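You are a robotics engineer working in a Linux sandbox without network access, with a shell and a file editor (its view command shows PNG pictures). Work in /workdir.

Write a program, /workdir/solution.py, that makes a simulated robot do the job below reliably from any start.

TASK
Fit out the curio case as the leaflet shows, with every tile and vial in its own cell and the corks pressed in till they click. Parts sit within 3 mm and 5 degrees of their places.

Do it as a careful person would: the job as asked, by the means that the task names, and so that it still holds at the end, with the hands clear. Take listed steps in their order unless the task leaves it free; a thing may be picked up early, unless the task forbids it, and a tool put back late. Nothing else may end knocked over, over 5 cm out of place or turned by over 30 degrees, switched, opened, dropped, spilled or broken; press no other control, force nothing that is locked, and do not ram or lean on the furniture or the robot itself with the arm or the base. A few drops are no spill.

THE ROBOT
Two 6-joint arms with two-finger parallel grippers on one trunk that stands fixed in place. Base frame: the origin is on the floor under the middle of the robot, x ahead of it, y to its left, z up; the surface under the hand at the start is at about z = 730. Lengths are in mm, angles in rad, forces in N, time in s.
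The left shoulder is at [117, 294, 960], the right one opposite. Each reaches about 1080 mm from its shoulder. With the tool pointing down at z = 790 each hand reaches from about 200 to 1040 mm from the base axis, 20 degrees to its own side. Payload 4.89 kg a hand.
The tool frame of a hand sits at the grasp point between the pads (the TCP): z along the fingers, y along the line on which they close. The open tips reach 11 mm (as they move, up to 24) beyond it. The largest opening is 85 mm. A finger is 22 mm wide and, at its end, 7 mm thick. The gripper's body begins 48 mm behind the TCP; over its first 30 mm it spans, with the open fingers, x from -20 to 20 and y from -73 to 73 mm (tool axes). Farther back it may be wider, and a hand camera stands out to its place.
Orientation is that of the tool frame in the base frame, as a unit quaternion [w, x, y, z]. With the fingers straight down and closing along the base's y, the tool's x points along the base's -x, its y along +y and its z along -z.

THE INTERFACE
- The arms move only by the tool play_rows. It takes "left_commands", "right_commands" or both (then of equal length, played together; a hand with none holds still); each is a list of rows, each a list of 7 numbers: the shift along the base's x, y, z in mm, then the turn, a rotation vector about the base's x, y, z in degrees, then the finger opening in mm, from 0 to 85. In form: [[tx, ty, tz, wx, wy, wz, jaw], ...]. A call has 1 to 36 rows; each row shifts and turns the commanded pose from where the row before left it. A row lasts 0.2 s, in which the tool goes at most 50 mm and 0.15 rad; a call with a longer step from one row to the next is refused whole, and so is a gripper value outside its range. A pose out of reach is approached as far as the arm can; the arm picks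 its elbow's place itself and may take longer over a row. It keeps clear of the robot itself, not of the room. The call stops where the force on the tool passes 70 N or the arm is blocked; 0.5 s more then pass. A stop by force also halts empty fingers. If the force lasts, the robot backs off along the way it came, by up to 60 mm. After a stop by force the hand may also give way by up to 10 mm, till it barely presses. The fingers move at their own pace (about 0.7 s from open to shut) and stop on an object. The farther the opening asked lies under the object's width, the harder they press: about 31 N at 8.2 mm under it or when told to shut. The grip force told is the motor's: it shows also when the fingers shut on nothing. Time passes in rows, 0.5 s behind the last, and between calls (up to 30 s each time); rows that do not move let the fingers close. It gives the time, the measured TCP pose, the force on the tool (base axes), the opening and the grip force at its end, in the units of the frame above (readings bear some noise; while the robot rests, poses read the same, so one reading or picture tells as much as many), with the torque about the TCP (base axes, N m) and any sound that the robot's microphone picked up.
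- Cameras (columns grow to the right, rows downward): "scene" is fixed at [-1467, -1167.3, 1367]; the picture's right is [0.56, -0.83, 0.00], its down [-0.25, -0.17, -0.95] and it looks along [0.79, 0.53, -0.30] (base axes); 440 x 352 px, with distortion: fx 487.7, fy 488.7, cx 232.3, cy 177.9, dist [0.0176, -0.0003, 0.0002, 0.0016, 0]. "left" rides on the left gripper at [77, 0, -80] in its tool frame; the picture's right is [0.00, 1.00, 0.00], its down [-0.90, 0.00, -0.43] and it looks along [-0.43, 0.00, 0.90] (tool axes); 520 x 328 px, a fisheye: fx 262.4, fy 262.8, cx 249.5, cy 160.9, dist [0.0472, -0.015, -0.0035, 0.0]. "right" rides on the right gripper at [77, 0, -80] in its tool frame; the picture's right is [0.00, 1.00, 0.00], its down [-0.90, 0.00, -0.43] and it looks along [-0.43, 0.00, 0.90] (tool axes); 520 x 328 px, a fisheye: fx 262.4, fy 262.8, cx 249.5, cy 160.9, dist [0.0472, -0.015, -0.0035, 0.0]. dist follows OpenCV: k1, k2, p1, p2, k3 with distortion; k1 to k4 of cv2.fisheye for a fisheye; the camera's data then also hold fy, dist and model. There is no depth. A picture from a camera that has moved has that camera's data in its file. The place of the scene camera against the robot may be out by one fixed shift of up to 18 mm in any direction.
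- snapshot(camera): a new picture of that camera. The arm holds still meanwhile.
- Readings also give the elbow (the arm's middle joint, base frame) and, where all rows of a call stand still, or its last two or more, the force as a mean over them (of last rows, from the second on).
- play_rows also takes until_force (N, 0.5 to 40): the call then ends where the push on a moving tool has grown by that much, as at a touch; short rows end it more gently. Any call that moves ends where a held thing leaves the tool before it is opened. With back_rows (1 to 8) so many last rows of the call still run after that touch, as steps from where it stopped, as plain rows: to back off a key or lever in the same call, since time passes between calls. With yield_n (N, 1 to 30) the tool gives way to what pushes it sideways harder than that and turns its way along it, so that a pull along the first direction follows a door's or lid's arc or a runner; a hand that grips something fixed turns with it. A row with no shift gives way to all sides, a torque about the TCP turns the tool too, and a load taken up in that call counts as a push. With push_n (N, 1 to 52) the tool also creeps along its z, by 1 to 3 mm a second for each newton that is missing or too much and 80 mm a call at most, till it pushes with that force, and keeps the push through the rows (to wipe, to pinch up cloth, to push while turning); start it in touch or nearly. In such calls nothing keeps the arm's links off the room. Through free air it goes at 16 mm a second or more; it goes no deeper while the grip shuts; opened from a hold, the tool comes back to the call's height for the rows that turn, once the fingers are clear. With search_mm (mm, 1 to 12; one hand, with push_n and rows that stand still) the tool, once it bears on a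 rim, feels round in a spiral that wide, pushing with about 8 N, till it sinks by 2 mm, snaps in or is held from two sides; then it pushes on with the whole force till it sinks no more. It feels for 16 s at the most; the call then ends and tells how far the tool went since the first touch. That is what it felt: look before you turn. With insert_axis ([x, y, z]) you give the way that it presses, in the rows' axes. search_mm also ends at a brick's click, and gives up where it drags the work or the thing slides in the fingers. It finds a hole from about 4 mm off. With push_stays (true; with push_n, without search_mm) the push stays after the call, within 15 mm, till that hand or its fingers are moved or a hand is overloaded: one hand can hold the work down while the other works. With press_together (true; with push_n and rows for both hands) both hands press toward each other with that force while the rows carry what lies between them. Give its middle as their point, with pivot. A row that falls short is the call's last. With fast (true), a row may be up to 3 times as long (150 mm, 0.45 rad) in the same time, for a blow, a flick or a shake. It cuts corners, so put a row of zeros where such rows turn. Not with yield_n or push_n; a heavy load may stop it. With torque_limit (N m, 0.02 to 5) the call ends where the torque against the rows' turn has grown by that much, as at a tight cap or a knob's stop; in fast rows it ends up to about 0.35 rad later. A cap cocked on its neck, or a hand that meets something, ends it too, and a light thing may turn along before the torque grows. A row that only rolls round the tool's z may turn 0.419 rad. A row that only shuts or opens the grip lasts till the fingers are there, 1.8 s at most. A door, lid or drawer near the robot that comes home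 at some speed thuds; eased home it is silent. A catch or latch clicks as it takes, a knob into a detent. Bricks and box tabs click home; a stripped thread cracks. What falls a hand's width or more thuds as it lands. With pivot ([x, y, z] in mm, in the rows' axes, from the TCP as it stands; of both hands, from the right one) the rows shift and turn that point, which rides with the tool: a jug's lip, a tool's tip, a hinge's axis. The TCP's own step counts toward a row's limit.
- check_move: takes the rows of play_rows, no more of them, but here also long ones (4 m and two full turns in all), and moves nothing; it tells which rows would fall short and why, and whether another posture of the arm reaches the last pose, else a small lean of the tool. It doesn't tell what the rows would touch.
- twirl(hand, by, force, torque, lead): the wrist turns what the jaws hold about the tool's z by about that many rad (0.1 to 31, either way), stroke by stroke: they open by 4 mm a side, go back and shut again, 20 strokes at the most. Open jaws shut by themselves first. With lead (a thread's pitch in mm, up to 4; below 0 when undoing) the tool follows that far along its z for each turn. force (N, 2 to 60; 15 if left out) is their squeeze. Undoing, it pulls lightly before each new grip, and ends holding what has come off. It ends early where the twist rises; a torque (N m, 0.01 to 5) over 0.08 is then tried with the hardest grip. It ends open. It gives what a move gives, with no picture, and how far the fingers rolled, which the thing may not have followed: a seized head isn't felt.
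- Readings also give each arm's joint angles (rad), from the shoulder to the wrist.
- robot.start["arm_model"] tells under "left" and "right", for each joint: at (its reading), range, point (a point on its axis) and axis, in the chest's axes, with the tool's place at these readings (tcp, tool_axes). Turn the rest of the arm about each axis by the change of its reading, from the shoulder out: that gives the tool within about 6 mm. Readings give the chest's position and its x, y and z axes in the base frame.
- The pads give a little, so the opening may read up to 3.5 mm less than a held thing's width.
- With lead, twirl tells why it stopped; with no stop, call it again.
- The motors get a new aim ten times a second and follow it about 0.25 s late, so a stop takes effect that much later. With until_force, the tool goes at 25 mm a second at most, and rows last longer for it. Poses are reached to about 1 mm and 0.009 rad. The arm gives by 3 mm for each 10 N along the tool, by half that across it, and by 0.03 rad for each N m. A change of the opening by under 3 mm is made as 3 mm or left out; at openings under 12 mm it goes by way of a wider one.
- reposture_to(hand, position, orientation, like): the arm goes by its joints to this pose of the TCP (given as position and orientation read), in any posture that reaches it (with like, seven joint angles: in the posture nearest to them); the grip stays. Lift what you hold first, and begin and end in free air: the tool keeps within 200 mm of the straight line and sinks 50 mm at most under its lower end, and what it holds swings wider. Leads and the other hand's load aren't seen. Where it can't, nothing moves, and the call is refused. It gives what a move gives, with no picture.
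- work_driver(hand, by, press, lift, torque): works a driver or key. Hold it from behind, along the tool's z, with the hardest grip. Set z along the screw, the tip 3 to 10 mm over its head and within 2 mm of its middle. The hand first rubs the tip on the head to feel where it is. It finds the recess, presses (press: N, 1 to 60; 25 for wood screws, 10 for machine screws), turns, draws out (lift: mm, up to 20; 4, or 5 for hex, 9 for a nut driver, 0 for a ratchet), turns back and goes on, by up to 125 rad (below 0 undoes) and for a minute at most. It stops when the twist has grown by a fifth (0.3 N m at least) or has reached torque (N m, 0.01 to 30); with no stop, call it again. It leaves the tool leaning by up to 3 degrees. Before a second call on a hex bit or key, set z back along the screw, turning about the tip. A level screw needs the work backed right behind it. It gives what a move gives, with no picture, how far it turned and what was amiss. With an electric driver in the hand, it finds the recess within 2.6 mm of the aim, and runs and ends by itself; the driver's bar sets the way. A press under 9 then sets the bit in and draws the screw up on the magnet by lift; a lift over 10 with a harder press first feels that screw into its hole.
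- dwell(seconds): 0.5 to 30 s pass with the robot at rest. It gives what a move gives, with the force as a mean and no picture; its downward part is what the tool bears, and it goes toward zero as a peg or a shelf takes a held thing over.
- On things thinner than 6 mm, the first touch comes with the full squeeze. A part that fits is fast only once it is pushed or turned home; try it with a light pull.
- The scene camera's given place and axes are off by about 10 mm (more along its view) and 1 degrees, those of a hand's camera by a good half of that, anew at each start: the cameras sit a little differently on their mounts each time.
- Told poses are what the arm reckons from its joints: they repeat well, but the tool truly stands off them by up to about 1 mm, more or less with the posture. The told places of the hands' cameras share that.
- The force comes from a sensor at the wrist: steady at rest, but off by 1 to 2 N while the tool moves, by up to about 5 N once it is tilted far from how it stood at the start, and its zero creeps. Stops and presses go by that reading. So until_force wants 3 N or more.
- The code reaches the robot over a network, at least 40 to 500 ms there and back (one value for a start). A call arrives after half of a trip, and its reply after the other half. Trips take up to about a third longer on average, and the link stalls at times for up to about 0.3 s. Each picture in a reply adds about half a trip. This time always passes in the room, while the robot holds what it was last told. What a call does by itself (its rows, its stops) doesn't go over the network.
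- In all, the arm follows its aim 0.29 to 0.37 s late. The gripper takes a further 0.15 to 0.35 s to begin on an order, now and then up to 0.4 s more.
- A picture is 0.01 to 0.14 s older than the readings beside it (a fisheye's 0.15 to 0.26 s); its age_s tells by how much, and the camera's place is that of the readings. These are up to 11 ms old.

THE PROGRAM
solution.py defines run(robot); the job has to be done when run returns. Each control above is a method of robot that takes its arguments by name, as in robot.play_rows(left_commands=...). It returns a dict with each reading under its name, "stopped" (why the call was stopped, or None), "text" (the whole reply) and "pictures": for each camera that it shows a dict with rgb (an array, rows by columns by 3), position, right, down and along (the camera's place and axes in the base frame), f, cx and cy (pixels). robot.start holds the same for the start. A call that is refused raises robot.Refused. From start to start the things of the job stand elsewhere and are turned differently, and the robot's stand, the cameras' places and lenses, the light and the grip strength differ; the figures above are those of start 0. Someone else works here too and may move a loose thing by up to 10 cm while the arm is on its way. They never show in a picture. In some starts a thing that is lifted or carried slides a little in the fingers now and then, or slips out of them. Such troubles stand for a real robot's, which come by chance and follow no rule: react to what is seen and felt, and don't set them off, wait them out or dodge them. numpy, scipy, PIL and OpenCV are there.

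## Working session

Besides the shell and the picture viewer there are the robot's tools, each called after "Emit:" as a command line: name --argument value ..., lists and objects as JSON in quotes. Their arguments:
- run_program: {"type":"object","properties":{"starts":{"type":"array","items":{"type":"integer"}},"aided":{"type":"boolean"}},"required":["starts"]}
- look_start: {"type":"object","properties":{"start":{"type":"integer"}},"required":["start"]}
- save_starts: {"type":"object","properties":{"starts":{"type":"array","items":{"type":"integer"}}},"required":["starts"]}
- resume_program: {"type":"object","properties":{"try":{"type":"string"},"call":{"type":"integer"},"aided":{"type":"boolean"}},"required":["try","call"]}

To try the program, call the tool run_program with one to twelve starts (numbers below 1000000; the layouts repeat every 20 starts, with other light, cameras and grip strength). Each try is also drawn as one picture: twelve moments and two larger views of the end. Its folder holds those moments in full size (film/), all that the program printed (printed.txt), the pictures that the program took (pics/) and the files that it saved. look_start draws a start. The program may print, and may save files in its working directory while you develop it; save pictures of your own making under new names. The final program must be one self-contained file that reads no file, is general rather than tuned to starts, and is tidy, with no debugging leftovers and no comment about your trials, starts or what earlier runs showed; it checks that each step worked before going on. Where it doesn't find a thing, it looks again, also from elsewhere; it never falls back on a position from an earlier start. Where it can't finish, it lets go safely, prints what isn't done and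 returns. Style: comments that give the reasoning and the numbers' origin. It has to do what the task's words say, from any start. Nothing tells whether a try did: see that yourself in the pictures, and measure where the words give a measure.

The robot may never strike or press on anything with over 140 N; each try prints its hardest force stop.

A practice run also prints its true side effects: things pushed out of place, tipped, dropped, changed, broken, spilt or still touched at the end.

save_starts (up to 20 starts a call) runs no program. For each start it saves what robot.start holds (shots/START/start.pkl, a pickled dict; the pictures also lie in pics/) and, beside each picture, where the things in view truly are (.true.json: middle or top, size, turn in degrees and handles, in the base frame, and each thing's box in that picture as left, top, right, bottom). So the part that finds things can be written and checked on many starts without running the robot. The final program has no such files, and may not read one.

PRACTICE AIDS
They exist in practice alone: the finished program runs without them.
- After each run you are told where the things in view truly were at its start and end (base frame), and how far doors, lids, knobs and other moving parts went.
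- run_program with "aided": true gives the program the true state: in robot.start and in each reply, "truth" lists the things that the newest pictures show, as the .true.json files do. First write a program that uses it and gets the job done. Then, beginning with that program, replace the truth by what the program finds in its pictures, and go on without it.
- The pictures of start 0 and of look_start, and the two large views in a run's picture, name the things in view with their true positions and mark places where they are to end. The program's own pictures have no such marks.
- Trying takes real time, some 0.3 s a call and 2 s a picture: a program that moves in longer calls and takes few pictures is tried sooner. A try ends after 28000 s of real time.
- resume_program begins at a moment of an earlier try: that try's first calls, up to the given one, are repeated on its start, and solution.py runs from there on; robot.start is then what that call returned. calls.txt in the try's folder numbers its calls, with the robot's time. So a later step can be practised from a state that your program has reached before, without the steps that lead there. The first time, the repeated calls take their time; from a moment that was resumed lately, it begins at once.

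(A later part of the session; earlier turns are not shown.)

```bash
cd /workdir; cat src/d_case.py src/e_parts.py
```

```text
# ----------------------------------------------------------------------------------------------
# The case, which also serves to calibrate the hand camera
# ----------------------------------------------------------------------------------------------
def find_rings(view, frame, half, step):
    """Sockets on a plane: a coloured ring round a darker hole, on white. Gives (score, place)s."""
    top = TopView(view, frame, half, half, step)
    white = top.ring_mean(top.rgb, RING_R + 1.5, SOCKET_HALF)
    ring = top.ring_mean(top.rgb, HOLE_R + 1, RING_R - 1)
    hole = top.ring_mean(top.rgb, 0, HOLE_R - 1.5)
    # The same colour all the way round tells a ring from a patchwork of other things.
    spread = top.ring_mean((tint(top.rgb) ** 2).sum(-1), HOLE_R + 1, RING_R - 1) \
        - (top.ring_mean(tint(top.rgb), HOLE_R + 1, RING_R - 1) ** 2).sum(-1)
    colourful = np.minimum(distance(tint(ring), tint(white)), distance(tint(ring), tint(hole)))
    darker = 1 - brightness(hole) / np.maximum(white.min(-1), 10)
    score = np.clip(colourful - np.sqrt(np.abs(spread)), 0, 0.6) * np.clip(darker, 0, 1)
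    score *= top.ring_mean(top.clear, 0, RING_R) > 0.97
    return [(score[at], top.points[at]) for at in top.peaks(score, 0.04, 30, 3)]


def case_outline(sockets):
    rim = np.vstack([rectangle(*CASE_OUT, spacing=4), rectangle(*CASE_IN, spacing=4)])
    # Leave out the rim's inner edge where the slots break it, halfway between the cells.
    x, y = rim[:, 0, 0], rim[:, 0, 1]
    lengthwise = np.abs(rim[:, 1, 0]) > 0.5
    parts = [rim[np.abs(wrap(np.where(lengthwise, x, y + PITCH / 2), PITCH)) > 5]]
    for cell in sockets:
        centre = (*cell, SOCKET_Z)
        parts += [circle(RING_R, centre), circle(HOLE_R, centre),
                  rectangle(SOCKET_HALF, SOCKET_HALF, centre, spacing=4)]
    return np.vstack(parts)


def match_case(view, rings):
    """The case's pose and the sockets' cells that best explain three rings and the rim."""
    seen = rings[:, :2] @ (1, 1j)
    best = (0.0, None, None)
    for sockets in permutations(CELLS, 3):
        # Cells 6 to 11 would give the same case turned by 180 degrees.
        if sockets[0] not in CELLS[:6]:
            continue
        # As complex numbers, a turn and a scale are one factor. The scale tells how far along
        # their rays the rings really lie.
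        cells = np.array(sockets) @ (1, 1j)
        factor, offset = np.polyfit(cells, seen, 1)
        if abs(abs(factor) - 1) > 0.2 or np.abs(factor * cells + offset - seen).max() > 6:
            continue
        middle = view.eye + (np.array([offset.real, offset.imag, rings[0, 2]]) - view.eye) / abs(factor)
        frame = flat_pose(*(middle - SOCKET_Z * UP), np.angle(factor, deg=True))
        frame, share = fit_outline([view], frame, lambda *_: [(case_outline(sockets), None)],
                                   (8, 8, 20, 1, 1, 5), (5, 3, 2))
        best = max(best, (share, frame, sockets), key=lambda found: found[0])
    return best


def calibrate(views, case, sockets, height_known):
    """Solve for the camera's error on its mount and the case's pose, from views all round it."""
    def unpack(values):
        return nudge(values[:6]), case @ flat_pose(*values[6:8], 0 if height_known else values[8], values[9])

    def solve(misses, values, scale):
        # The task puts the mount within about 6 mm and 0.6 degrees; that is a weak prior.
        return least_squares(lambda v: np.r_[misses(v), 0.2 * v[:6] / (6, 6, 6, 0.6, 0.6, 0.6)],
                             values, loss="cauchy", f_scale=scale).x

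    # First from the rings' middles, which are found even when the camera is 15 mm out.
    centres = np.array([(*cell, SOCKET_Z) for cell in sockets])
    sightings = [(view, centre, view.project(found[0][1]))
                 for view in views for centre in centres
                 for found in [find_rings(view, case @ pose(centre), 42, 0.7)]
                 if found and distance(found[0][1], carry(case, centre)) < 22]
    if len(sightings) < 2 * len(views):
        raise Trouble("the case is not where it seemed to be")

    def ring_misses(values):
        mount_error, frame = unpack(values)
        return np.concatenate([view.project(carry(frame, centre), view.told @ mount_error) - pixel
                               for view, centre, pixel in sightings])

    values = solve(ring_misses, np.zeros(10), 1.5)
    outline = case_outline(sockets)
    for reach in (2.5, 1.5):
        for view in views:
            view.correct(unpack(values)[0])
        sets = [Edges(view, place(unpack(values)[1], outline), reach, least=8) for view in views]

        def edge_misses(values):
            mount_error, frame = unpack(values)
            placed = place(frame, outline)
            return np.concatenate([edges.misses(placed, edges.view.told @ mount_error) for edges in sets])

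        values = solve(edge_misses, values, 0.3)
    if np.median(np.abs(edge_misses(values))) > 0.4:
        raise Trouble("the pictures of the case do not agree")
    for view in views:
        view.correct(unpack(values)[0])
    return unpack(values)


def spot_rings(view):
    """The likeliest sockets in a picture from afar, at whatever height they fit best."""
    best = []
    for z in TABLE_Z + 30 + np.array([0, -30, 30, -70, 70]):
        below = view.eye + view.camera[:3, 2] * (z - view.eye[2]) / min(view.camera[2, 2], -0.5)
        rings = find_rings(view, flat_pose(*below[:2], z, 0), 480, 2.0)
        best = max(best, rings, key=lambda found: sum(score for score, _ in found))
    return best


def outward(hand, point):
    """The bearing from the arm's foot to a point."""
    return bearing(point - hand.joint_points[0])


def look_from_afar(hand, point, height):
    """Look at a point from as steeply above as the arm can, keeping the hand at that height."""
    for lean in (-15, 0, 15, 30):
        target = hand.looking_at(point, 380, outward(hand, point), lean)
        target[2, 3] = max(target[2, 3], height)
        if hand.reaches(target):
            hand.travel(target, target[2, 3])
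            return hand.look()
    return None


def find_case(hands):
    """Gives the hand that is to do the job, the case's rough pose and the sockets' cells."""
    hints = sorted((ring for hand in hands for ring in spot_rings(hand.first_view)),
                   key=lambda ring: -ring[0])
    places = [point for _, point in hints[:3]]
    # If the first pictures give no lead, the whole half circle before the robot is scanned.
    places += [750 * heading(yaw) + (TABLE_Z + 30) * UP for yaw in (0, -30, 30, -60, 60, -90, 90)]
    height = min(hand.at[2] for hand in hands)
    for point in places:
        for _ in range(3):
            hand, other = sorted(hands, key=lambda h: distance(h.joint_points[0], point))
            park(other)
            view = look_from_afar(hand, point, height)
            rings = np.array([centre for _, centre in spot_rings(view)] if view else [])
            if len(rings) == 3:
                share, case, sockets = match_case(view, rings)
                if share > 0.5:
                    hand, other = sorted(hands, key=lambda h: distance(h.joint_points[0], case[:3, 3]))
                    park(other)
                    return hand, flat_pose(*case[:3, 3], bearing(case[:3, 0])), sockets
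            if not len(rings):
                break
            point = rings[0]
    raise Trouble("the case was not found")


def park(hand):
    """High up before its own shoulder, the idle hand is out of the other's way."""
    spot = hand.joint_points[0] + (380, 0, 0)
    spot[2] = max(hand.at[2], TABLE_Z + 350)
    if distance(hand.at, spot) > 60:
        hand.travel(pose(spot, tool_axes(0)), spot[2])


def facing(hand, case):
    """The bearing across the case that leads away from the arm."""
    away = outward(hand, case[:3, 3])
    return away + wrap(bearing(case[:3, 1]) - away, 180)


def measure_case(hand, case, sockets):
    """Calibrate on near and far views, from both ends and one side, upright and leaning."""
    views = []
    for yaw, lean, range_ in ((90, -25, 250), (90, 0, 165), (0, 15, 230), (0, -25, 240),
                              (0, -8, 165), (-90, 0, 165), (-90, -25, 250)):
        for yaw in facing(hand, case) + yaw * np.array([1.0, 0.7, 0.4]):
            target = hand.looking_at(case[:3, 3], range_, yaw, lean)
            if hand.reaches(target):
                hand.travel(target, case[2, 3] + 100)
                views.append(hand.look())
                break
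    if len(views) < 4:
        raise Trouble("the case is too far away to be seen from all sides")
    hand.mount_error, case = calibrate(views, case, sockets, False)
    # From above, a higher case and a lower camera look much alike. A touch on the rim tells which.
    yaw = facing(hand, case)
    rim = pose(case[:3, 3] - (CASE_OUT[1] - 4) * heading(yaw) + tip_length(0) * UP, tool_axes(yaw))
    hand.jaw = 0.0
    hand.travel(moved(rim, 15 * UP), case[2, 3] + 100)
    if hand.touch(moved(rim, -8 * UP), 4) and abs(hand.at[2] - rim[2, 3]) < 5:
        hand.mount_error, case = calibrate(views, moved(case, (hand.at[2] - rim[2, 3]) * UP), sockets, True)
    return case, views


# ----------------------------------------------------------------------------------------------
# The parts. A part's frame lies in the middle of its foot, z up.
# ----------------------------------------------------------------------------------------------
TILE_FACE = rectangle(18, 18)[:, 0]              # where a tile shows its own colour ...
KNOB_FACE = circle(5, count=16)[:, 0]            # ... and where that of its knob


OWN, PALE, DARK, OUTSIDE, MARK = range(5)        # what a point of a part's shape should show


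class Grip:
    """A way to hold a part: the tool's pose in the part's frame, the least and most that the jaws
    then read, and what it gives away against the best way."""

    def __init__(self, tool, widths, cost):
        self.tool, self.widths, self.cost = tool, widths, cost
        self.opening = widths[1] + 12


class Part:
    """A loose thing: how to know it, how to hold it, and its seat in the case's frame."""

    swing = 0                          # how far a first estimate of it may be turned; 0 if round
    period = 30                        # a turn after which it is the same again
    short_by = 0.0                     # how far above its seat it is let go
    marks = tips = np.zeros((0, 3))    # points that tell its top from its foot; points that hardly show
    paint = mark_paint = None          # its colour and that of its marks, the mat's brightness being 100
    steady = 10                        # let go with no more tilt than this, it comes to stand upright
    doubt = 0.7                        # of least_share, what will do where it is expected
    sure_score = 0.46                  # other things do not look as much like it as this

    def __init__(self, name, seat):
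        self.name, self.seat = name, seat
        self.frame = None                     # where it was last seen
        self.home = None                      # where it stood at first
        self.fallen = False                   # whether it may now lie anyhow
        self.confirmed = False                # whether a survey has just found it where it was
        self.failed = []                      # poses of the tool that have failed to take it
        self.pressed = False                  # whether it has been tried where it fell in its seat
        self.tries, self.done = 0, False

    def grips(self):
        return self.grips_at(self.grip_z, self.overhang, self.widths)

    def grips_at(self, height, overhang, widths, cost=0, step=30):
        """Grips with the tool's axis leaning against the part's and meeting it at a height, which
        the fingertips pass by overhang. Leaning by more than 0, the camera is uppermost."""
        tip = tip_length(np.mean(widths))
        return [Grip(pose(height * UP, tool_axes(yaw, -lean)) @ pose((share * overhang - tip) * UP),
                     widths, cost + 100 * (1 - share) + 30 * (lean < 0) + 40 * bool(yaw % self.period))
                for lean in (0, 20, 30, 45, 60, 90, 120, 135, 160, -30, -45, -60, -90, -120, -135)
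                for yaw in range(0, 360, step) for share in (1, 0.5)]

    def seats(self, case):
        return [case @ self.seat @ flat_pose(0, 0, 0, spin) for spin in range(0, 360, self.period)]

    def seat_taken(self, case):
        """The seat in which it lies, as far as a search can tell; or None."""
        for seat in self.seats(case):
            x, y, z = local(seat, self.middle_point()) - self.centre * UP
            turned = angle_between(seat, self.frame)
            if max(abs(x), abs(y)) < 4.5 and -4 < z < 4 + self.short_by and turned < (12 if self.swing else 28):
                return seat
        return None

    def seen_at(self, frame):
        """Note a new frame. Of the spins that look alike, it most likely has the one it had."""
        self.frame = min((frame @ flat_pose(0, 0, 0, spin) for spin in range(0, 360, self.period)),
                         key=lambda spun: angle_between(spun, self.frame))

    def missed(self, grip):
        """After a grip that failed, it may have been knocked over; and the next must be another."""
        self.fallen = True
        self.failed.append(self.frame @ grip.tool)

    def middle_point(self):
        return carry(self.frame, self.centre * UP)

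    def corners(self):
        return np.vstack([box_corners((-x, x), (-y, y), (0, z)) for x, y, z in self.blocks])

    def fit(self, view, frame):
        """The part's frame, if it stands upright near that one, and the share of its outline seen."""
        frame = slide_outline(view, frame, self.outlines, 8, self.swing)
        return fit_outline([view], frame, self.outlines, (6, 6, 0, 0, 0, self.swing), (2.5, 1.5))

    def sightings(self, view, bench):
        """The frames of all such parts that stand on the mat in a picture, the clearest first."""
        half = view.eye[2] - bench.ground          # out to 45 degrees from straight down
        top = TopView(view, flat_pose(*view.eye[:2], bench.ground + self.middle, 0), half, half, half / 220)
        outside = (np.abs(local(bench.case, top.points)[..., :2]) > np.add(CASE_OUT, 12)).any(-1)
        found = [self.fit(view, flat_pose(*point[:2], bench.ground, yaw))
                 for point, yaw in self.spot(top, top.clear & outside & bench.before_leaflet(top.points, 30))
                 if bench.vacant(point, self)]
        return [frame for frame, share in sorted(found, key=lambda f: -f[1]) if share > self.least_share]


class Divider(Part):
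    swing, period, middle, least_share = 2, 180, DIVIDER_H / 2, 0.6
    depth, short_by, centre = DIVIDER_H, 6.5, DIVIDER_H / 2
    paint, sure_score, doubt = 95 * (1 + WOOD_TINT), 0.5, 1.0

    def __init__(self, name, seat, half):
        super().__init__(name, seat)
        self.half = half
        self.blocks = self.cores = [(half, DIVIDER_T / 2, DIVIDER_H)]
        self.prisms = [(rectangle(half, DIVIDER_T / 2, spacing=14, corner=0), 0, DIVIDER_H, (DARK, OWN, DARK))]
        # Long dividers are notched from above, short ones from below.
        self.marks = box_corners((-PITCH, 0, PITCH), (0,), (13, 17)) if half == LONG_HALF \
            else box_corners((-PITCH / 2, PITCH / 2), (0,), (3, 7))

    def grips(self):
        """By its faces, a little past half its height; or, if it lies flat, by its edges, which
        on the mat leaves the fingertips less than half its thickness to pass its middle."""
        ways = [(roll, (1.5, 6.0), past, cost) for roll in (0, 180) for past, cost in ((1, 0), (-2, 50))] \
            + [(roll, (16.5, 22.0), past, cost) for roll in (90, -90) for past, cost in ((6, 0), (1.8, 50))]
        return [Grip(pose((x, 0, self.centre), turn(roll, 0, 0) @ tool_axes(yaw))
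                     @ pose((past - tip_length(np.mean(widths))) * UP), widths, cost + 2 * abs(x))
                for roll, widths, past, cost in ways for yaw in (0, 180) for x in (0, 25, -25, 50, -50)]

    def outlines(self, view, frame):
        # Brown wood has less blue in it than anything it is seen against.
        far, _, sides = box_outline(local(frame, view.eye), self.half, DIVIDER_T / 2, DIVIDER_H)
        return [(np.vstack([far, sides]), lambda rgb: -rgb[..., 2])]

    def spot(self, top, free):
        """Dark brown streaks of the right length; from aside the ends look up to 16 mm longer."""
        wood = (distance(tint(top.rgb), WOOD_TINT) < 0.3) & (top.against_ground()[0] < 0.85) & free
        count, labels = cv2.connectedComponents(np.uint8(top.ring_mean(wood, 0, 4) > 0.15))
        # A long one that runs out of sight must not pass for a short one.
        cut_off = top.ring_mean(top.clear, 0, 5) < 0.99
        for label in set(range(1, count)) - set(labels[cut_off]):
            points = top.points[wood & (labels == label)]
            if len(points) > 100:
                axis = np.linalg.eigh(np.cov(points.T))[1][:, -1]
                along = (points - points.mean(0)) @ axis
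                if -8 < np.ptp(along) - 2 * self.half < 16:
                    yield points.mean(0) + axis * (along.max() + along.min()) / 2, bearing(axis)


class Tile(Part):
    swing, period, middle, least_share = 10, 90, TILE_H / 2, 0.45
    widths, grip_z, overhang, depth = (12.0, 33.0), TILE_H + 17, 9.0, -FLOOR_Z
    blocks = [(TILE_HALF, TILE_HALF, TILE_H), (14, 14, TILE_H + 32)]
    cores = [blocks[0], (6, 6, TILE_H + 16)]
    prisms = [(rectangle(TILE_HALF, TILE_HALF, spacing=8), 0, TILE_H, (DARK, DARK, OWN))]
    centre, tips = 10.0, circle(9, (0, 0, TILE_H + 19), 8)[:, 0]
    marks = circle(4, (0, 0, TILE_H + 15), 6)[:, 0]
    steady, looks = 35, None
    portrait = viewpoint = None        # its last picture on the mat, and the tool's pose to it then

    def grips(self):
        """By the knob; or, since the knob of a toppled tile is out of reach, by two sides."""
        return super().grips() + self.grips_at(TILE_H / 2, 8.0, (40.0, 46.0), 150, 90)

    def outlines(self, view, frame):
        # The sides are black, darker than both the top and the ground.
        eye, face = local(frame, view.eye), self.top_colour(view, frame)
        if face is None:
            return []
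        return [(outline[~self.behind_knob(eye, outline[:, 0])], inside) for outline, inside in
                zip(box_outline(eye, TILE_HALF, TILE_HALF, TILE_H),
                    (lambda rgb: -100 * distance(shade_free(rgb), shade_free(face)),
                     brightness, lambda rgb: -brightness(rgb)))]

    def top_colour(self, view, frame):
        face = TILE_FACE + TILE_H * UP
        colours = view.colours(carry(frame, face[~self.behind_knob(local(frame, view.eye), face)]))
        return np.median(colours, axis=0) if len(colours) >= 8 else None

    @staticmethod
    def behind_knob(eye, points):
        """Which points the knob may hide; the knobs are up to 30 mm wide and 32 high."""
        hidden = np.zeros(len(points), bool)
        for z in TILE_H + np.arange(4, 33, 4):
            crossing = points + (eye - points) * ((z - points[:, 2]) / (eye[2] - points[:, 2]))[:, None]
            hidden |= np.hypot(crossing[:, 0], crossing[:, 1]) < 15
        return hidden

    def looks_in(self, view, frame):
        """The colours of face and knob, the ground beside the tile counting as 100; or None."""
        face = self.top_colour(view, frame)
        knob, ground = (view.colours(carry(frame, points))
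                        for points in (KNOB_FACE + (TILE_H + 18) * UP, circle(40)[:, 0]))
        if face is None or min(len(knob), len(ground)) < 8:
            return None
        return np.array([face, np.median(knob, axis=0)]) * 100 / np.median(brightness(ground))

    @staticmethod
    def likeness(view, frame, half=18):
        """The edges of knob and face from above; their shades change once the walls shadow them."""
        top = TopView(view, frame @ pose(TILE_H * UP), half, half)
        slopes = np.gradient(shade_free(cv2.GaussianBlur(top.rgb, (0, 0), 1.2)), axis=(0, 1))
        return np.float32(np.square(slopes).sum((0, 3)) ** 0.25)

    def as_portrayed(self, view, frame):
        """Whether, seen from the same place as its portrait was, face and knob are where they were.
        An edge left on a wall would tilt it by 25 degrees and shift the knob by 10 mm or more."""
        match = cv2.matchTemplate(self.likeness(view, frame, 28), self.portrait, cv2.TM_CCOEFF_NORMED)
        shift = np.subtract(np.unravel_index(match.argmax(), match.shape), 10)
        return match.max() > 0.5 and np.abs(shift).max() <= 4

    def spot(self, top, free):
        """Patches of a tile's size that are unlike the ground, with ground round them."""
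        _, unlike = top.against_ground()
        score = top.ring_mean(unlike, 12, TILE_HALF) - top.ring_mean(unlike, 36, 42)
        score *= (top.ring_mean(top.clear, 0, 32) > 0.98) & free
        # A square's edges repeat every 90 degrees, so four times their bearing adds up.
        slope = cv2.Sobel(unlike, -1, 1, 0) + 1j * cv2.Sobel(unlike, -1, 0, 1)
        fourfold = np.abs(slope) * np.exp(4j * np.angle(slope))
        for at in top.peaks(score, 0.35, 40, 14):
            near = np.abs(np.hypot(top.x - top.x[at], top.y - top.y[at]) - 26) < 8
            yield top.points[at], np.angle(fourfold[near].sum(), deg=True) / 4


class Vial(Part):
    middle, least_share = (LABEL_FOOT + PIGMENT_H) / 2, 0.4
    widths, grip_z, overhang, depth = (20.0, 26.0), 33.0, 9.0, SOCKET_Z - FLOOR_Z
    blocks = [(VIAL_R, VIAL_R, VIAL_H)]
    cores = [(8, 8, VIAL_H)]
    prisms = [(circle(PIGMENT_R, count=16), 1.5, LABEL_FOOT, (PALE, PALE, None)),
              (circle(VIAL_R, count=16), LABEL_FOOT, PIGMENT_H, (None, OWN, PALE))]
    centre, tips = 19.0, np.vstack([circle(VIAL_R, count=8), circle(8, (0, 0, VIAL_H), 8)])[:, 0]

    def __init__(self, name, seat, colour):
        super().__init__(name, seat)
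        self.colour, self.paint = colour, 100 * (1 + colour)

    def outlines(self, view, frame):
        # The glass hardly shows; the pigment's top and the label of the same colour do.
        hue = self.colour / np.linalg.norm(self.colour)
        return [(cylinder_outline(local(frame, view.eye), VIAL_R, LABEL_FOOT, PIGMENT_H, PIGMENT_R),
                 lambda rgb: rgb @ hue)]

    def spot(self, top, free):
        return round_patches(top, alike(tint(top.rgb), self.colour) & free, VIAL_R)


class Cork(Part):
    middle, least_share = CORK_H - CORK_HEAD / 2, 0.7
    widths, grip_z, overhang, depth = (13.5, 19.5), middle, 3.5, CORK_H - CORK_HEAD
    paint, sure_score = 105 * (1 + CORK_TINT), 0.58
    blocks = [(CORK_R, CORK_R, CORK_H)]
    cores = [(6, 6, CORK_H)]
    prisms = [(circle(CORK_R, count=16), depth, CORK_H, (OWN, OWN, OWN)), (circle(6.2, count=12), 0, depth, (OWN, OWN, None))]
    centre, tips = 10.5, circle(5.5, count=8)[:, 0]

    def outlines(self, view, frame):
        return [(cylinder_outline(local(frame, view.eye), CORK_R, CORK_H - CORK_HEAD, CORK_H),
                 lambda rgb: rgb[..., 0] - rgb[..., 2])]

    def spot(self, top, free):
        return round_patches(top, alike(tint(top.rgb), CORK_TINT) & free, CORK_R)


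def alike(tints, colour):
    """Which tints have a colour's hue and, though blur or glass may pale them, enough of it."""
    strength = tints @ colour / (colour @ colour)
    astray = distance(tints, strength[..., None] * colour) / np.linalg.norm(colour)
    return (strength > 0.4) & (astray < 0.3 * strength)


def round_patches(top, mask, radius):
    score = top.ring_mean(mask, 0, radius - 1) - 2 * top.ring_mean(mask, radius + 5, radius + 10)
    score *= top.ring_mean(top.clear, 0, radius + 3) > 0.97
    return [(top.points[at], 0.0) for at in top.peaks(score, 0.55, 2 * radius, 8)]
```

```bash
cd /workdir; cat src/f_leaflet.py src/g_bench.py src/h_lost.py
```

```text
# ----------------------------------------------------------------------------------------------
# The leaflet, whose picture "from above" tells which tile goes where
# ----------------------------------------------------------------------------------------------
class Plan:
    """A four-cornered picture on the leaflet, read as if it showed the case from above."""

    def __init__(self, view, corners, contour):
        # With the lens's bend taken out the sides are straight; sharp corners are where they meet.
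        corners, contour = view.rays(corners), view.rays(contour)
        sides = np.cross(corners, np.roll(corners, -1, 0))
        nearest = np.abs(contour @ (sides / np.linalg.norm(sides, axis=1)[:, None]).T).argmin(1)
        sides = np.array([np.linalg.svd(contour[nearest == i][2:-2], full_matrices=False)[2][-1]
                          for i in range(4)])
        rays = np.cross(np.roll(sides, 1, 0), sides)
        rays /= np.linalg.norm(rays, axis=1, keepdims=True) * np.sign(rays[:, 2:])
        # Turn the list so that it begins with the bottom edge, from left to right.
        height = rays @ view.camera[2, :3]
        rays = np.roll(rays, -np.argmin(height + np.roll(height, -1)), 0)
        x, y = CASE_OUT
        self.view = view
        self.warp = cv2.getPerspectiveTransform(np.float32([(-x, -y), (x, -y), (x, y), (-x, y)]),
                                                np.float32(rays[:, :2] / rays[:, 2:]))
        # The bottom edge is level and of known length, which fixes its place in the room.
        ends = rays[:2] @ view.camera[:3, :3].T
        ends /= np.abs(ends[:, 2:])
        ends = view.eye + ends * 2 * x * PLAN_SCALE / distance(*ends)
        self.frame = flat_pose(*ends.mean(0), bearing(ends[1] - ends[0]))
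        # Seen from straight above, a cell looks the same upside down; seen aslant, it does not.
        grid = box_corners(np.arange(-18, 19, 2), np.arange(-18, 19, 2), (0,))
        cells = np.array([self.colours(cell, grid) for cell in CELLS])
        self.symmetry = 1 - np.abs(cells - cells[:, ::-1]).sum() \
            / np.abs(cells - cells.mean(1, keepdims=True)).sum()

    def colours(self, cell, points):
        rays = np.c_[points[:, :2] + cell, np.ones(len(points))] @ self.warp.T
        return self.view.sample(self.view.project(rays, np.eye(4))[None])[0][0]

    def looks(self, cell):
        return np.array([np.median(self.colours(cell, points), axis=0) for points in (TILE_FACE, KNOB_FACE)])

    def socket_match(self, cells, colours):
        """From -1 to 1: how well the hues of rings in these cells agree with the sockets'."""
        ring = circle((RING_R + HOLE_R) / 2)[:, 0]
        corners = box_corners((-18, 18), (-18, 18), (0,))
        hues = np.array([tint(self.colours(cell, ring).mean(0)) - tint(self.colours(cell, corners).mean(0))
                         for cell in cells])
        return np.min((hues * colours).sum(1) / np.linalg.norm(colours, axis=1)
                      / np.maximum(np.linalg.norm(hues, axis=1), 0.08))


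def spot_plan(view):
    """The picture on white paper that is most like a plan of the case, or None."""
    paper = cv2.morphologyEx(cv2.blur(view.rgb.min(-1), (3, 3)), cv2.MORPH_CLOSE, np.ones((151, 151)))
    plans = []
    for level in (0.55, 0.7):
        ink = cv2.morphologyEx(np.uint8(brightness(view.rgb) < level * paper), cv2.MORPH_CLOSE, np.ones((3, 3)))
        for contour in cv2.findContours(ink, cv2.RETR_LIST, cv2.CHAIN_APPROX_NONE)[0]:
            hull = cv2.convexHull(contour, clockwise=True)
            corners = cv2.approxPolyDP(hull, 0.04 * cv2.arcLength(hull, True), True)[:, 0]
            if len(corners) == 4 and cv2.contourArea(contour) > max(900, 0.85 * cv2.contourArea(hull)) \
                    and view.clear[contour[:, 0, 1], contour[:, 0, 0]].all():
                plans.append(Plan(view, corners, contour[:, 0]))
    return max((plan for plan in plans if plan.symmetry > 0.15), key=lambda plan: plan.symmetry, default=None)


def traits(looks):
    """Numbers to compare a set of tiles by, from the colours of their faces and knobs. Each tile
    counts only against the rest of its set, since print is paler than paint and lit otherwise."""
    both = shade_free(np.array(looks))
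    both = ((both - both.mean(0)) * [[1.0], [0.6]]).reshape(len(looks), -1)
    return both / np.sqrt((both ** 2).sum(1).mean())


# ----------------------------------------------------------------------------------------------
# What stands where. Things count as boxes: the frame of the foot, two half sizes and the height.
# ----------------------------------------------------------------------------------------------
class Bench:
    def __init__(self, case, facing_):
        self.case, self.facing, self.ground = case, facing_, case[2, 3] + MAT_Z
        self.leaflet, self.parts, self.mat_tint = None, [], None
        (x, y), wall = CASE_OUT, WALL / 2
        self.fixtures = [(case @ pose(MAT_Z * UP), x, y, FLOOR_Z - MAT_Z)]
        for side in (1, -1):
            self.fixtures += [(case @ pose((side * (x - wall), 0, MAT_Z)), wall, y, -MAT_Z),
                              (case @ pose((0, side * (y - wall), MAT_Z)), x, wall, -MAT_Z)]
        length, width, height = CORNERS
        for signs, halves in product(box_corners((1, -1), (1, -1), (1,)), ((length, width), (width, length))):
            middle = np.r_[np.add(CASE_OUT, width) - np.divide(halves, 2), MAT_Z]
            self.fixtures.append((case @ pose(signs * middle), *np.divide(halves, 2), height))

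    def others(self, part):
        return [other for other in self.parts if other is not part and other.frame is not None]

    def boxes(self, without):
        return self.fixtures + [(part.frame, *block) for part in self.others(without) for block in part.blocks]

    def before_leaflet(self, points, margin):
        """Which points are clear of the leaflet, an A3 sheet that leans back by 30 degrees and
        has the plan at its lower right."""
        if self.leaflet is None:
            return np.ones(np.shape(points)[:-1], bool)
        x, y, z = np.moveaxis(local(self.leaflet, points), -1, 0)
        return (y < np.maximum(z, 0) * np.tan(np.radians(30)) - margin) | (np.abs(x + 90) > 220 + margin)

    def room(self, points, without):
        """The least distance from these points to anything, below 0 if one is inside. Fingers may
        graze the mat, since they come down by feel."""
        gaps = [(np.abs(local(frame, points) - height / 2 * UP) - (half_x, half_y, height / 2)).max(1).min()
                for frame, half_x, half_y, height in self.boxes(without)]
        return min(*gaps, points[:, 2].min() - self.ground + 4) if self.before_leaflet(points, 10).all() else -np.inf

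    def beside(self, points, boxes):
        """For each box, how far the points lie beside it, seen from above; and the box's top."""
        return (np.array([(np.abs(local(frame, points)[..., :2]) - (half_x, half_y)).max(-1)
                          for frame, half_x, half_y, _ in boxes]),
                np.array([frame[2, 3] + height - self.ground for frame, _, _, height in boxes]))

    def heights(self, points, boxes, reach):
        """How far above the mat the tallest box within reach of each point ends."""
        gaps, tops = self.beside(points, boxes)
        return ((gaps < reach).T * tops).T.max(0)

    def vacant(self, point, part):
        """Whether a part's middle might be at a point, and not something else that is known."""
        boxes = self.fixtures + [(other.frame, *other.blocks[0]) for other in self.others(part)]
        return self.beside(point, boxes)[0].min() > 4

    def waiting_near(self, part):
        """The parts that still stand on the mat within the hand's width of one."""
        return [other for other in self.others(part) if not (other.done or other.fallen) and
                self.beside(carry(part.frame, part.corners()), [(other.frame, *other.blocks[0])])[0].min() < 60]

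    def span(self):
        """The least and most x and y, in the case's frame, at which parts stood: all on the mat."""
        homes = local(self.case, [part.home[:3, 3] for part in self.parts] + [self.case[:3, 3]])[:, :2]
        return homes.min(0), homes.max(0)

    def on_mat(self, points):
        (low, high), points = self.span(), local(self.case, points)[..., :2]
        return ((points > low - 15) & (points < high + 15)).all(-1)

    def grid(self):
        xs, ys = (np.arange(low, high + 3, 6.0) for low, high in zip(*self.span()))
        return carry(self.case, box_corners(xs, ys, (MAT_Z,))).reshape(len(xs), len(ys), 3)

    def open_spots(self, part):
        """Frames to set a part down in, with what each lacks: the roomiest and nearest first.
        A divider needs room along its whole length, one way or the other."""
        points = self.grid().reshape(-1, 3)
        yaws = bearing(self.case[:3, 0]) + np.array([0, 90])
        length = np.linspace(-1, 1, 21) * part.half if isinstance(part, Divider) else np.zeros(1)
        along = [points + length[:, None, None] * heading(yaw) for yaw in yaws]
        room = np.array([(self.beside(line_, self.boxes(part))[0].min(0) * self.on_mat(line_)).min(0) for line_ in along])
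        lack = 60 - np.minimum(room.max(0), 60) + 0.03 * distance(points, part.frame[:3, 3])
        while np.isfinite(lack.min()):
            best = lack.argmin()
            yield flat_pose(*points[best], yaws[room[:, best].argmax()]), lack[best]
            lack[distance(points, points[best]) < 60] = np.inf

    def route(self, part, start, end):
        """A way to carry a part that keeps over the bare mat as far as it can: what slips there
        lands flat, and on nothing else."""
        grid = self.grid()
        points, index = grid.reshape(-1, 3), np.arange(grid[..., 0].size).reshape(grid.shape[:2])
        cost = 1 + sum((self.heights(points, self.boxes(part), part.blocks[0][0] + margin) / 14) ** 2
                       for margin in (0, 8))
        pairs = np.hstack([[a.ravel(), b.ravel()] for a, b in (
            (index[1:], index[:-1]), (index[:, 1:], index[:, :-1]),
            (index[1:, 1:], index[:-1, :-1]), (index[1:, :-1], index[:-1, 1:]))])
        graph = coo_matrix((distance(*points[pairs]) * cost[pairs].mean(0), pairs), (index.size,) * 2)
        at, goal = (distance(points[:, :2], point[:2]).argmin() for point in (start, end))
        onward, way = dijkstra(graph, directed=False, indices=goal, return_predecessors=True)[1], []
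        while at != goal:
            way.append(points[at])
            at = onward[at]
        return way[2::2]


# ----------------------------------------------------------------------------------------------
# A part that has fallen may lie anyhow. Its pose is the one in which its shape best covers its
# colours, and no more than that, in pictures from several sides, while it rests on something.
# ----------------------------------------------------------------------------------------------
class Shape:
    """Points on a part's surface and just outside it, with their normals and what they should show."""

    def __init__(self, part):
        rows = []

        def add(points, normals, paint, weight):
            rows.append(np.c_[points, normals + 0 * points, np.tile((paint, weight), (len(points), 1))])

        for ring, low, high, paints in part.prisms:
            points, out = ring[:, 0], np.cross(ring[:, 1], UP)
            width = distance(points, np.roll(points, 1, 0)).mean()
            inset = min(3.0, (points * out).sum(1).min())
            for z in low + (high - low) * np.array([0.2, 0.8]):
                add(points + z * UP, out, paints[1], width * (high - low) / 2)
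                add(points + z * UP + 1.7 * out, out, OUTSIDE, width)
            for z, up, paint in ((low, -UP, paints[0]), (high, UP, paints[2])):
                if paint is not None:
                    add(points - inset * out + z * UP, up, paint, width * (points * out).sum(1).mean() / 2)
                    for slant in (0.92 * out + 0.38 * up, 0.38 * out + 0.92 * up):
                        add(points + z * UP + 1.7 * slant, slant, OUTSIDE, width)
        for normal in (-UP, UP) if isinstance(part, Tile) else ():
            add(part.marks, normal, MARK, 1.0)
        for yaw in (0, 90, 180, 270) if isinstance(part, Tile) else (90, 270):
            add(part.marks, heading(yaw), MARK, 1.0)
        rows = np.vstack(rows).astype(np.float32)
        self.paint, self.weight = rows[:, 6].astype(int), rows[:, 7]
        self.groups = np.float32([self.paint < OUTSIDE, self.paint == OUTSIDE, self.paint == MARK]).T
        self.middle = np.float32(part.centre * UP)
        self.points, self.normals = rows[:, :3] - self.middle, rows[:, 3:6]
        self.solid = np.float32(np.vstack([self.points[self.paint < OUTSIDE], part.tips - self.middle]))

    def scores(self, layers, middles, rotations):
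        """Up to about 1: how well each pose explains the pictures."""
        points = self.points @ rotations.transpose(0, 2, 1) + middles[:, None]
        total = 0
        for layer in layers:
            toward = layer.eye - middles
            toward = np.einsum("ni,nij->nj", toward / np.linalg.norm(toward, axis=1)[:, None], rotations)
            facing_ = toward @ self.normals.T
            # Surface counts by the area that it shows, the outside only along the silhouette.
            weight = self.weight * np.maximum(np.where(self.paint == OUTSIDE, 1 - np.abs(facing_) / 0.45, facing_), 0)
            means = (weight * layer.read(points, self.paint)) @ self.groups / (weight @ self.groups + 0.5)
            total = total + means @ (1.0, 0.8, 0.25)
        return total / len(layers)


class Layers:
    """A picture as maps, on the ground's plane, of how well it shows each of a part's paints."""

    def __init__(self, view, spot, half, part, bench):
        top = TopView(view, pose(spot), half, half, 0.7)
        self.eye, self.corner, self.step = np.float32(view.eye), np.float32(top.points[0, 0]), top.step
        # What the part's twins cover tells nothing about it.
        clear = np.uint8(top.clear)
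        for twin in bench.others(part):
            if twin.paint is part.paint:
                cv2.fillConvexPoly(clear, cv2.convexHull(self.index(carry(twin.frame, twin.corners()))), 0)
        clear = cv2.erode(clear, np.ones((3, 3)))
        rgb = top.rgb * 100 / mat_level(view, bench.mat_tint)
        tints, level = tint(rgb), brightness(rgb)

        def like(paint, strength=1.0):
            # Faces turned from the light are down to a third as bright as those turned up.
            astray = distance(tints, strength * tint(paint)) / (0.06 + 0.22 * np.linalg.norm(tint(paint)))
            return np.exp(-astray ** 2.5) * np.interp(level / brightness(paint), (0.15, 0.3, 1.6, 2.2), (0, 1, 1, 0))

        dark = np.interp(level, (60, 80), (1, 0)) * np.interp(distance(tints, DARK_TINT), (0.12, 0.22), (1, 0))
        maps = [like(part.paint), like(part.paint, 0.62), dark]
        marks = 1 - maps[OWN] if part.mark_paint is None else like(part.mark_paint)
        self.any = np.max([maps[paint] for *_, paints in part.prisms for paint in paints if paint is not None], axis=0)
        unseen = np.reshape((0.35, 0.35, 0.35, -0.25, 0.0), (5, 1, 1))
        self.maps = np.float32(np.where(clear, maps + [-self.any, marks - 0.5], unseen))

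    def index(self, points):
        sight = points - self.eye
        flat = (self.eye - self.corner)[:2] + sight[..., :2] * ((self.corner[2] - self.eye[2]) / sight[..., 2:])
        return (flat / self.step + 0.5).astype(np.int32)

    def read(self, points, which):
        index = np.clip(self.index(points), 0, self.maps.shape[1] - 1)
        return self.maps[which, index[..., 1], index[..., 0]]


class Relief:
    """The bench round a spot as two height maps: what is surely solid, and what may bear a part."""

    def __init__(self, bench, part, spot, half):
        ticks = np.arange(-half, half, 1.0)
        points = spot + box_corners(ticks, ticks, (0,))
        # A loose vial or cork may have been knocked aside; but one cork must not pass for another.
        sure = bench.fixtures + [(other.frame, *box) for other in bench.others(part) for box in other.cores
                                 if other.done or other.swing or type(other) is type(part)]
        low = bench.heights(points, sure, -1.0)
        # Beyond the parts' places the mat may have ended.
        low[(low == 0) & ~bench.on_mat(points)] = -MAT_T
        self.maps = np.float32([low, bench.heights(points, bench.boxes(part), 4.0)]).reshape(2, len(ticks), -1)
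        self.corner = np.float32(points[0])

    def gaps(self, points):
        points = points - self.corner
        index = np.clip(points[..., :2] + 0.5, 0, self.maps.shape[1] - 1).astype(np.int32)
        return points[..., 2] - self.maps[:, index[..., 0], index[..., 1]]

    def faults(self, middles, arms):
        """In mm: how deep a body sinks into things, and how far it could tip before it is borne."""
        low, high = self.gaps(middles[:, None] + arms)
        ways = np.float32([heading(yaw) for yaw in range(0, 360, 60)])
        tips = np.where(arms @ ways.T > -2, high[..., None], 99).min(1).max(1)
        return np.maximum(-low.min(1) - 1, 0) + np.clip(tips - 1.5, 0, 8) / 2


def mat_level(view, mat_tint):
    """How bright the mat is in a picture; the exposure changes from one to the next."""
    rgb = view.rgb[::4, ::4][view.clear[::4, ::4] > 0]
    return np.median(brightness(rgb[np.argsort(distance(tint(rgb), mat_tint))[:len(rgb) // 8]]))


def locate(part, views, spot, radius, bench):
    """The best pose for a part within a radius of a spot on the ground, and its score."""
    shape, random, count = Shape(part), np.random.default_rng(len(views)), 20000
    half = radius + part.blocks[0][0]
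    layers = [Layers(view, spot, half + 60, part, bench) for view in views]
    relief = Relief(bench, part, spot, half + 20)
    # Seeds are thickest in free space where all pictures show one of the part's colours.
    places = np.float32(spot + random.uniform((-radius, -radius, -MAT_T), (radius, radius, 75), (500000, 3)))
    odds = np.prod([0.03 - layer.read(places, OUTSIDE) for layer in layers], axis=0, dtype=float)
    odds *= relief.gaps(places)[0] > 2
    middles, others = random.choice(places, (2, count), p=odds / odds.sum())
    # Most things come to rest upright or on their side.
    yaws, spins, tilts = random.uniform(0, 360, (3, count))
    tilts = np.choose(random.integers(0, 3, count), [0, 90, tilts / 2]) + random.normal(0, 5, count)
    if isinstance(part, Divider):
        # So long a thing must be lined up to a degree or two: it is laid through two seeds.
        along = others - middles
        yaws, spins = bearing(along.T), -np.degrees(np.arctan2(along[:, 2], np.hypot(*along.T[:2]) + 30))
        middles = middles + along * random.uniform(0.2, 0.8, (count, 1))
        rotations = Rotation.from_euler("ZYX", np.c_[yaws, spins, tilts], degrees=True).as_matrix()
    else:
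        middles = middles + random.normal(0, part.blocks[0][1] / 2, (count, 3))
        rotations = Rotation.from_euler("ZXZ", np.c_[yaws, tilts, spins], degrees=True).as_matrix()

    def rate(middles, rotations):
        middles, rotations = np.float32(middles), np.float32(rotations)
        return shape.scores(layers, middles, rotations) \
            - 0.04 * relief.faults(middles, shape.solid @ rotations.transpose(0, 2, 1))

    def rate_all():
        return np.concatenate([rate(middles[i:i + 400], rotations[i:i + 400]) for i in range(0, len(middles), 400)])

    # The best seeds each climb by random steps, which shrink as the field is thinned out. Some
    # steps are half turns, which leave the silhouette nearly as it is.
    scores = rate_all()
    sizes = shape.points.std(0)
    arms = np.sqrt((sizes ** 2).sum() - sizes ** 2)
    for step, kept in zip(np.geomspace(5, 0.3, 36), np.geomspace(300, 5, 36).astype(int)):
        best = np.argsort(-scores)[:kept]
        tries = max(10, 1500 // kept)
        steps = random.normal(0, step, (kept, tries, 6)) * (random.random((kept, tries, 6)) < 0.6)
        steps[:, :4] = 0
        steps[:, 1:4, 3:] = np.diag(np.pi * arms)
        steps = steps.reshape(-1, 6)
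        middles, rotations = middles[best].repeat(tries, 0), rotations[best].repeat(tries, 0)
        middles = middles + np.einsum("nij,nj->ni", rotations, steps[:, :3] * np.maximum(1, sizes / 12))
        rotations = rotations @ Rotation.from_rotvec(steps[:, 3:] / arms).as_matrix()
        scores = rate_all()
        best = scores.reshape(kept, tries).argmax(1) + np.arange(kept) * tries
        middles, rotations, scores = middles[best], rotations[best], scores[best]
    best = scores.argmax()
    return pose(middles[best], rotations[best]) @ pose(-shape.middle), scores[best]
```

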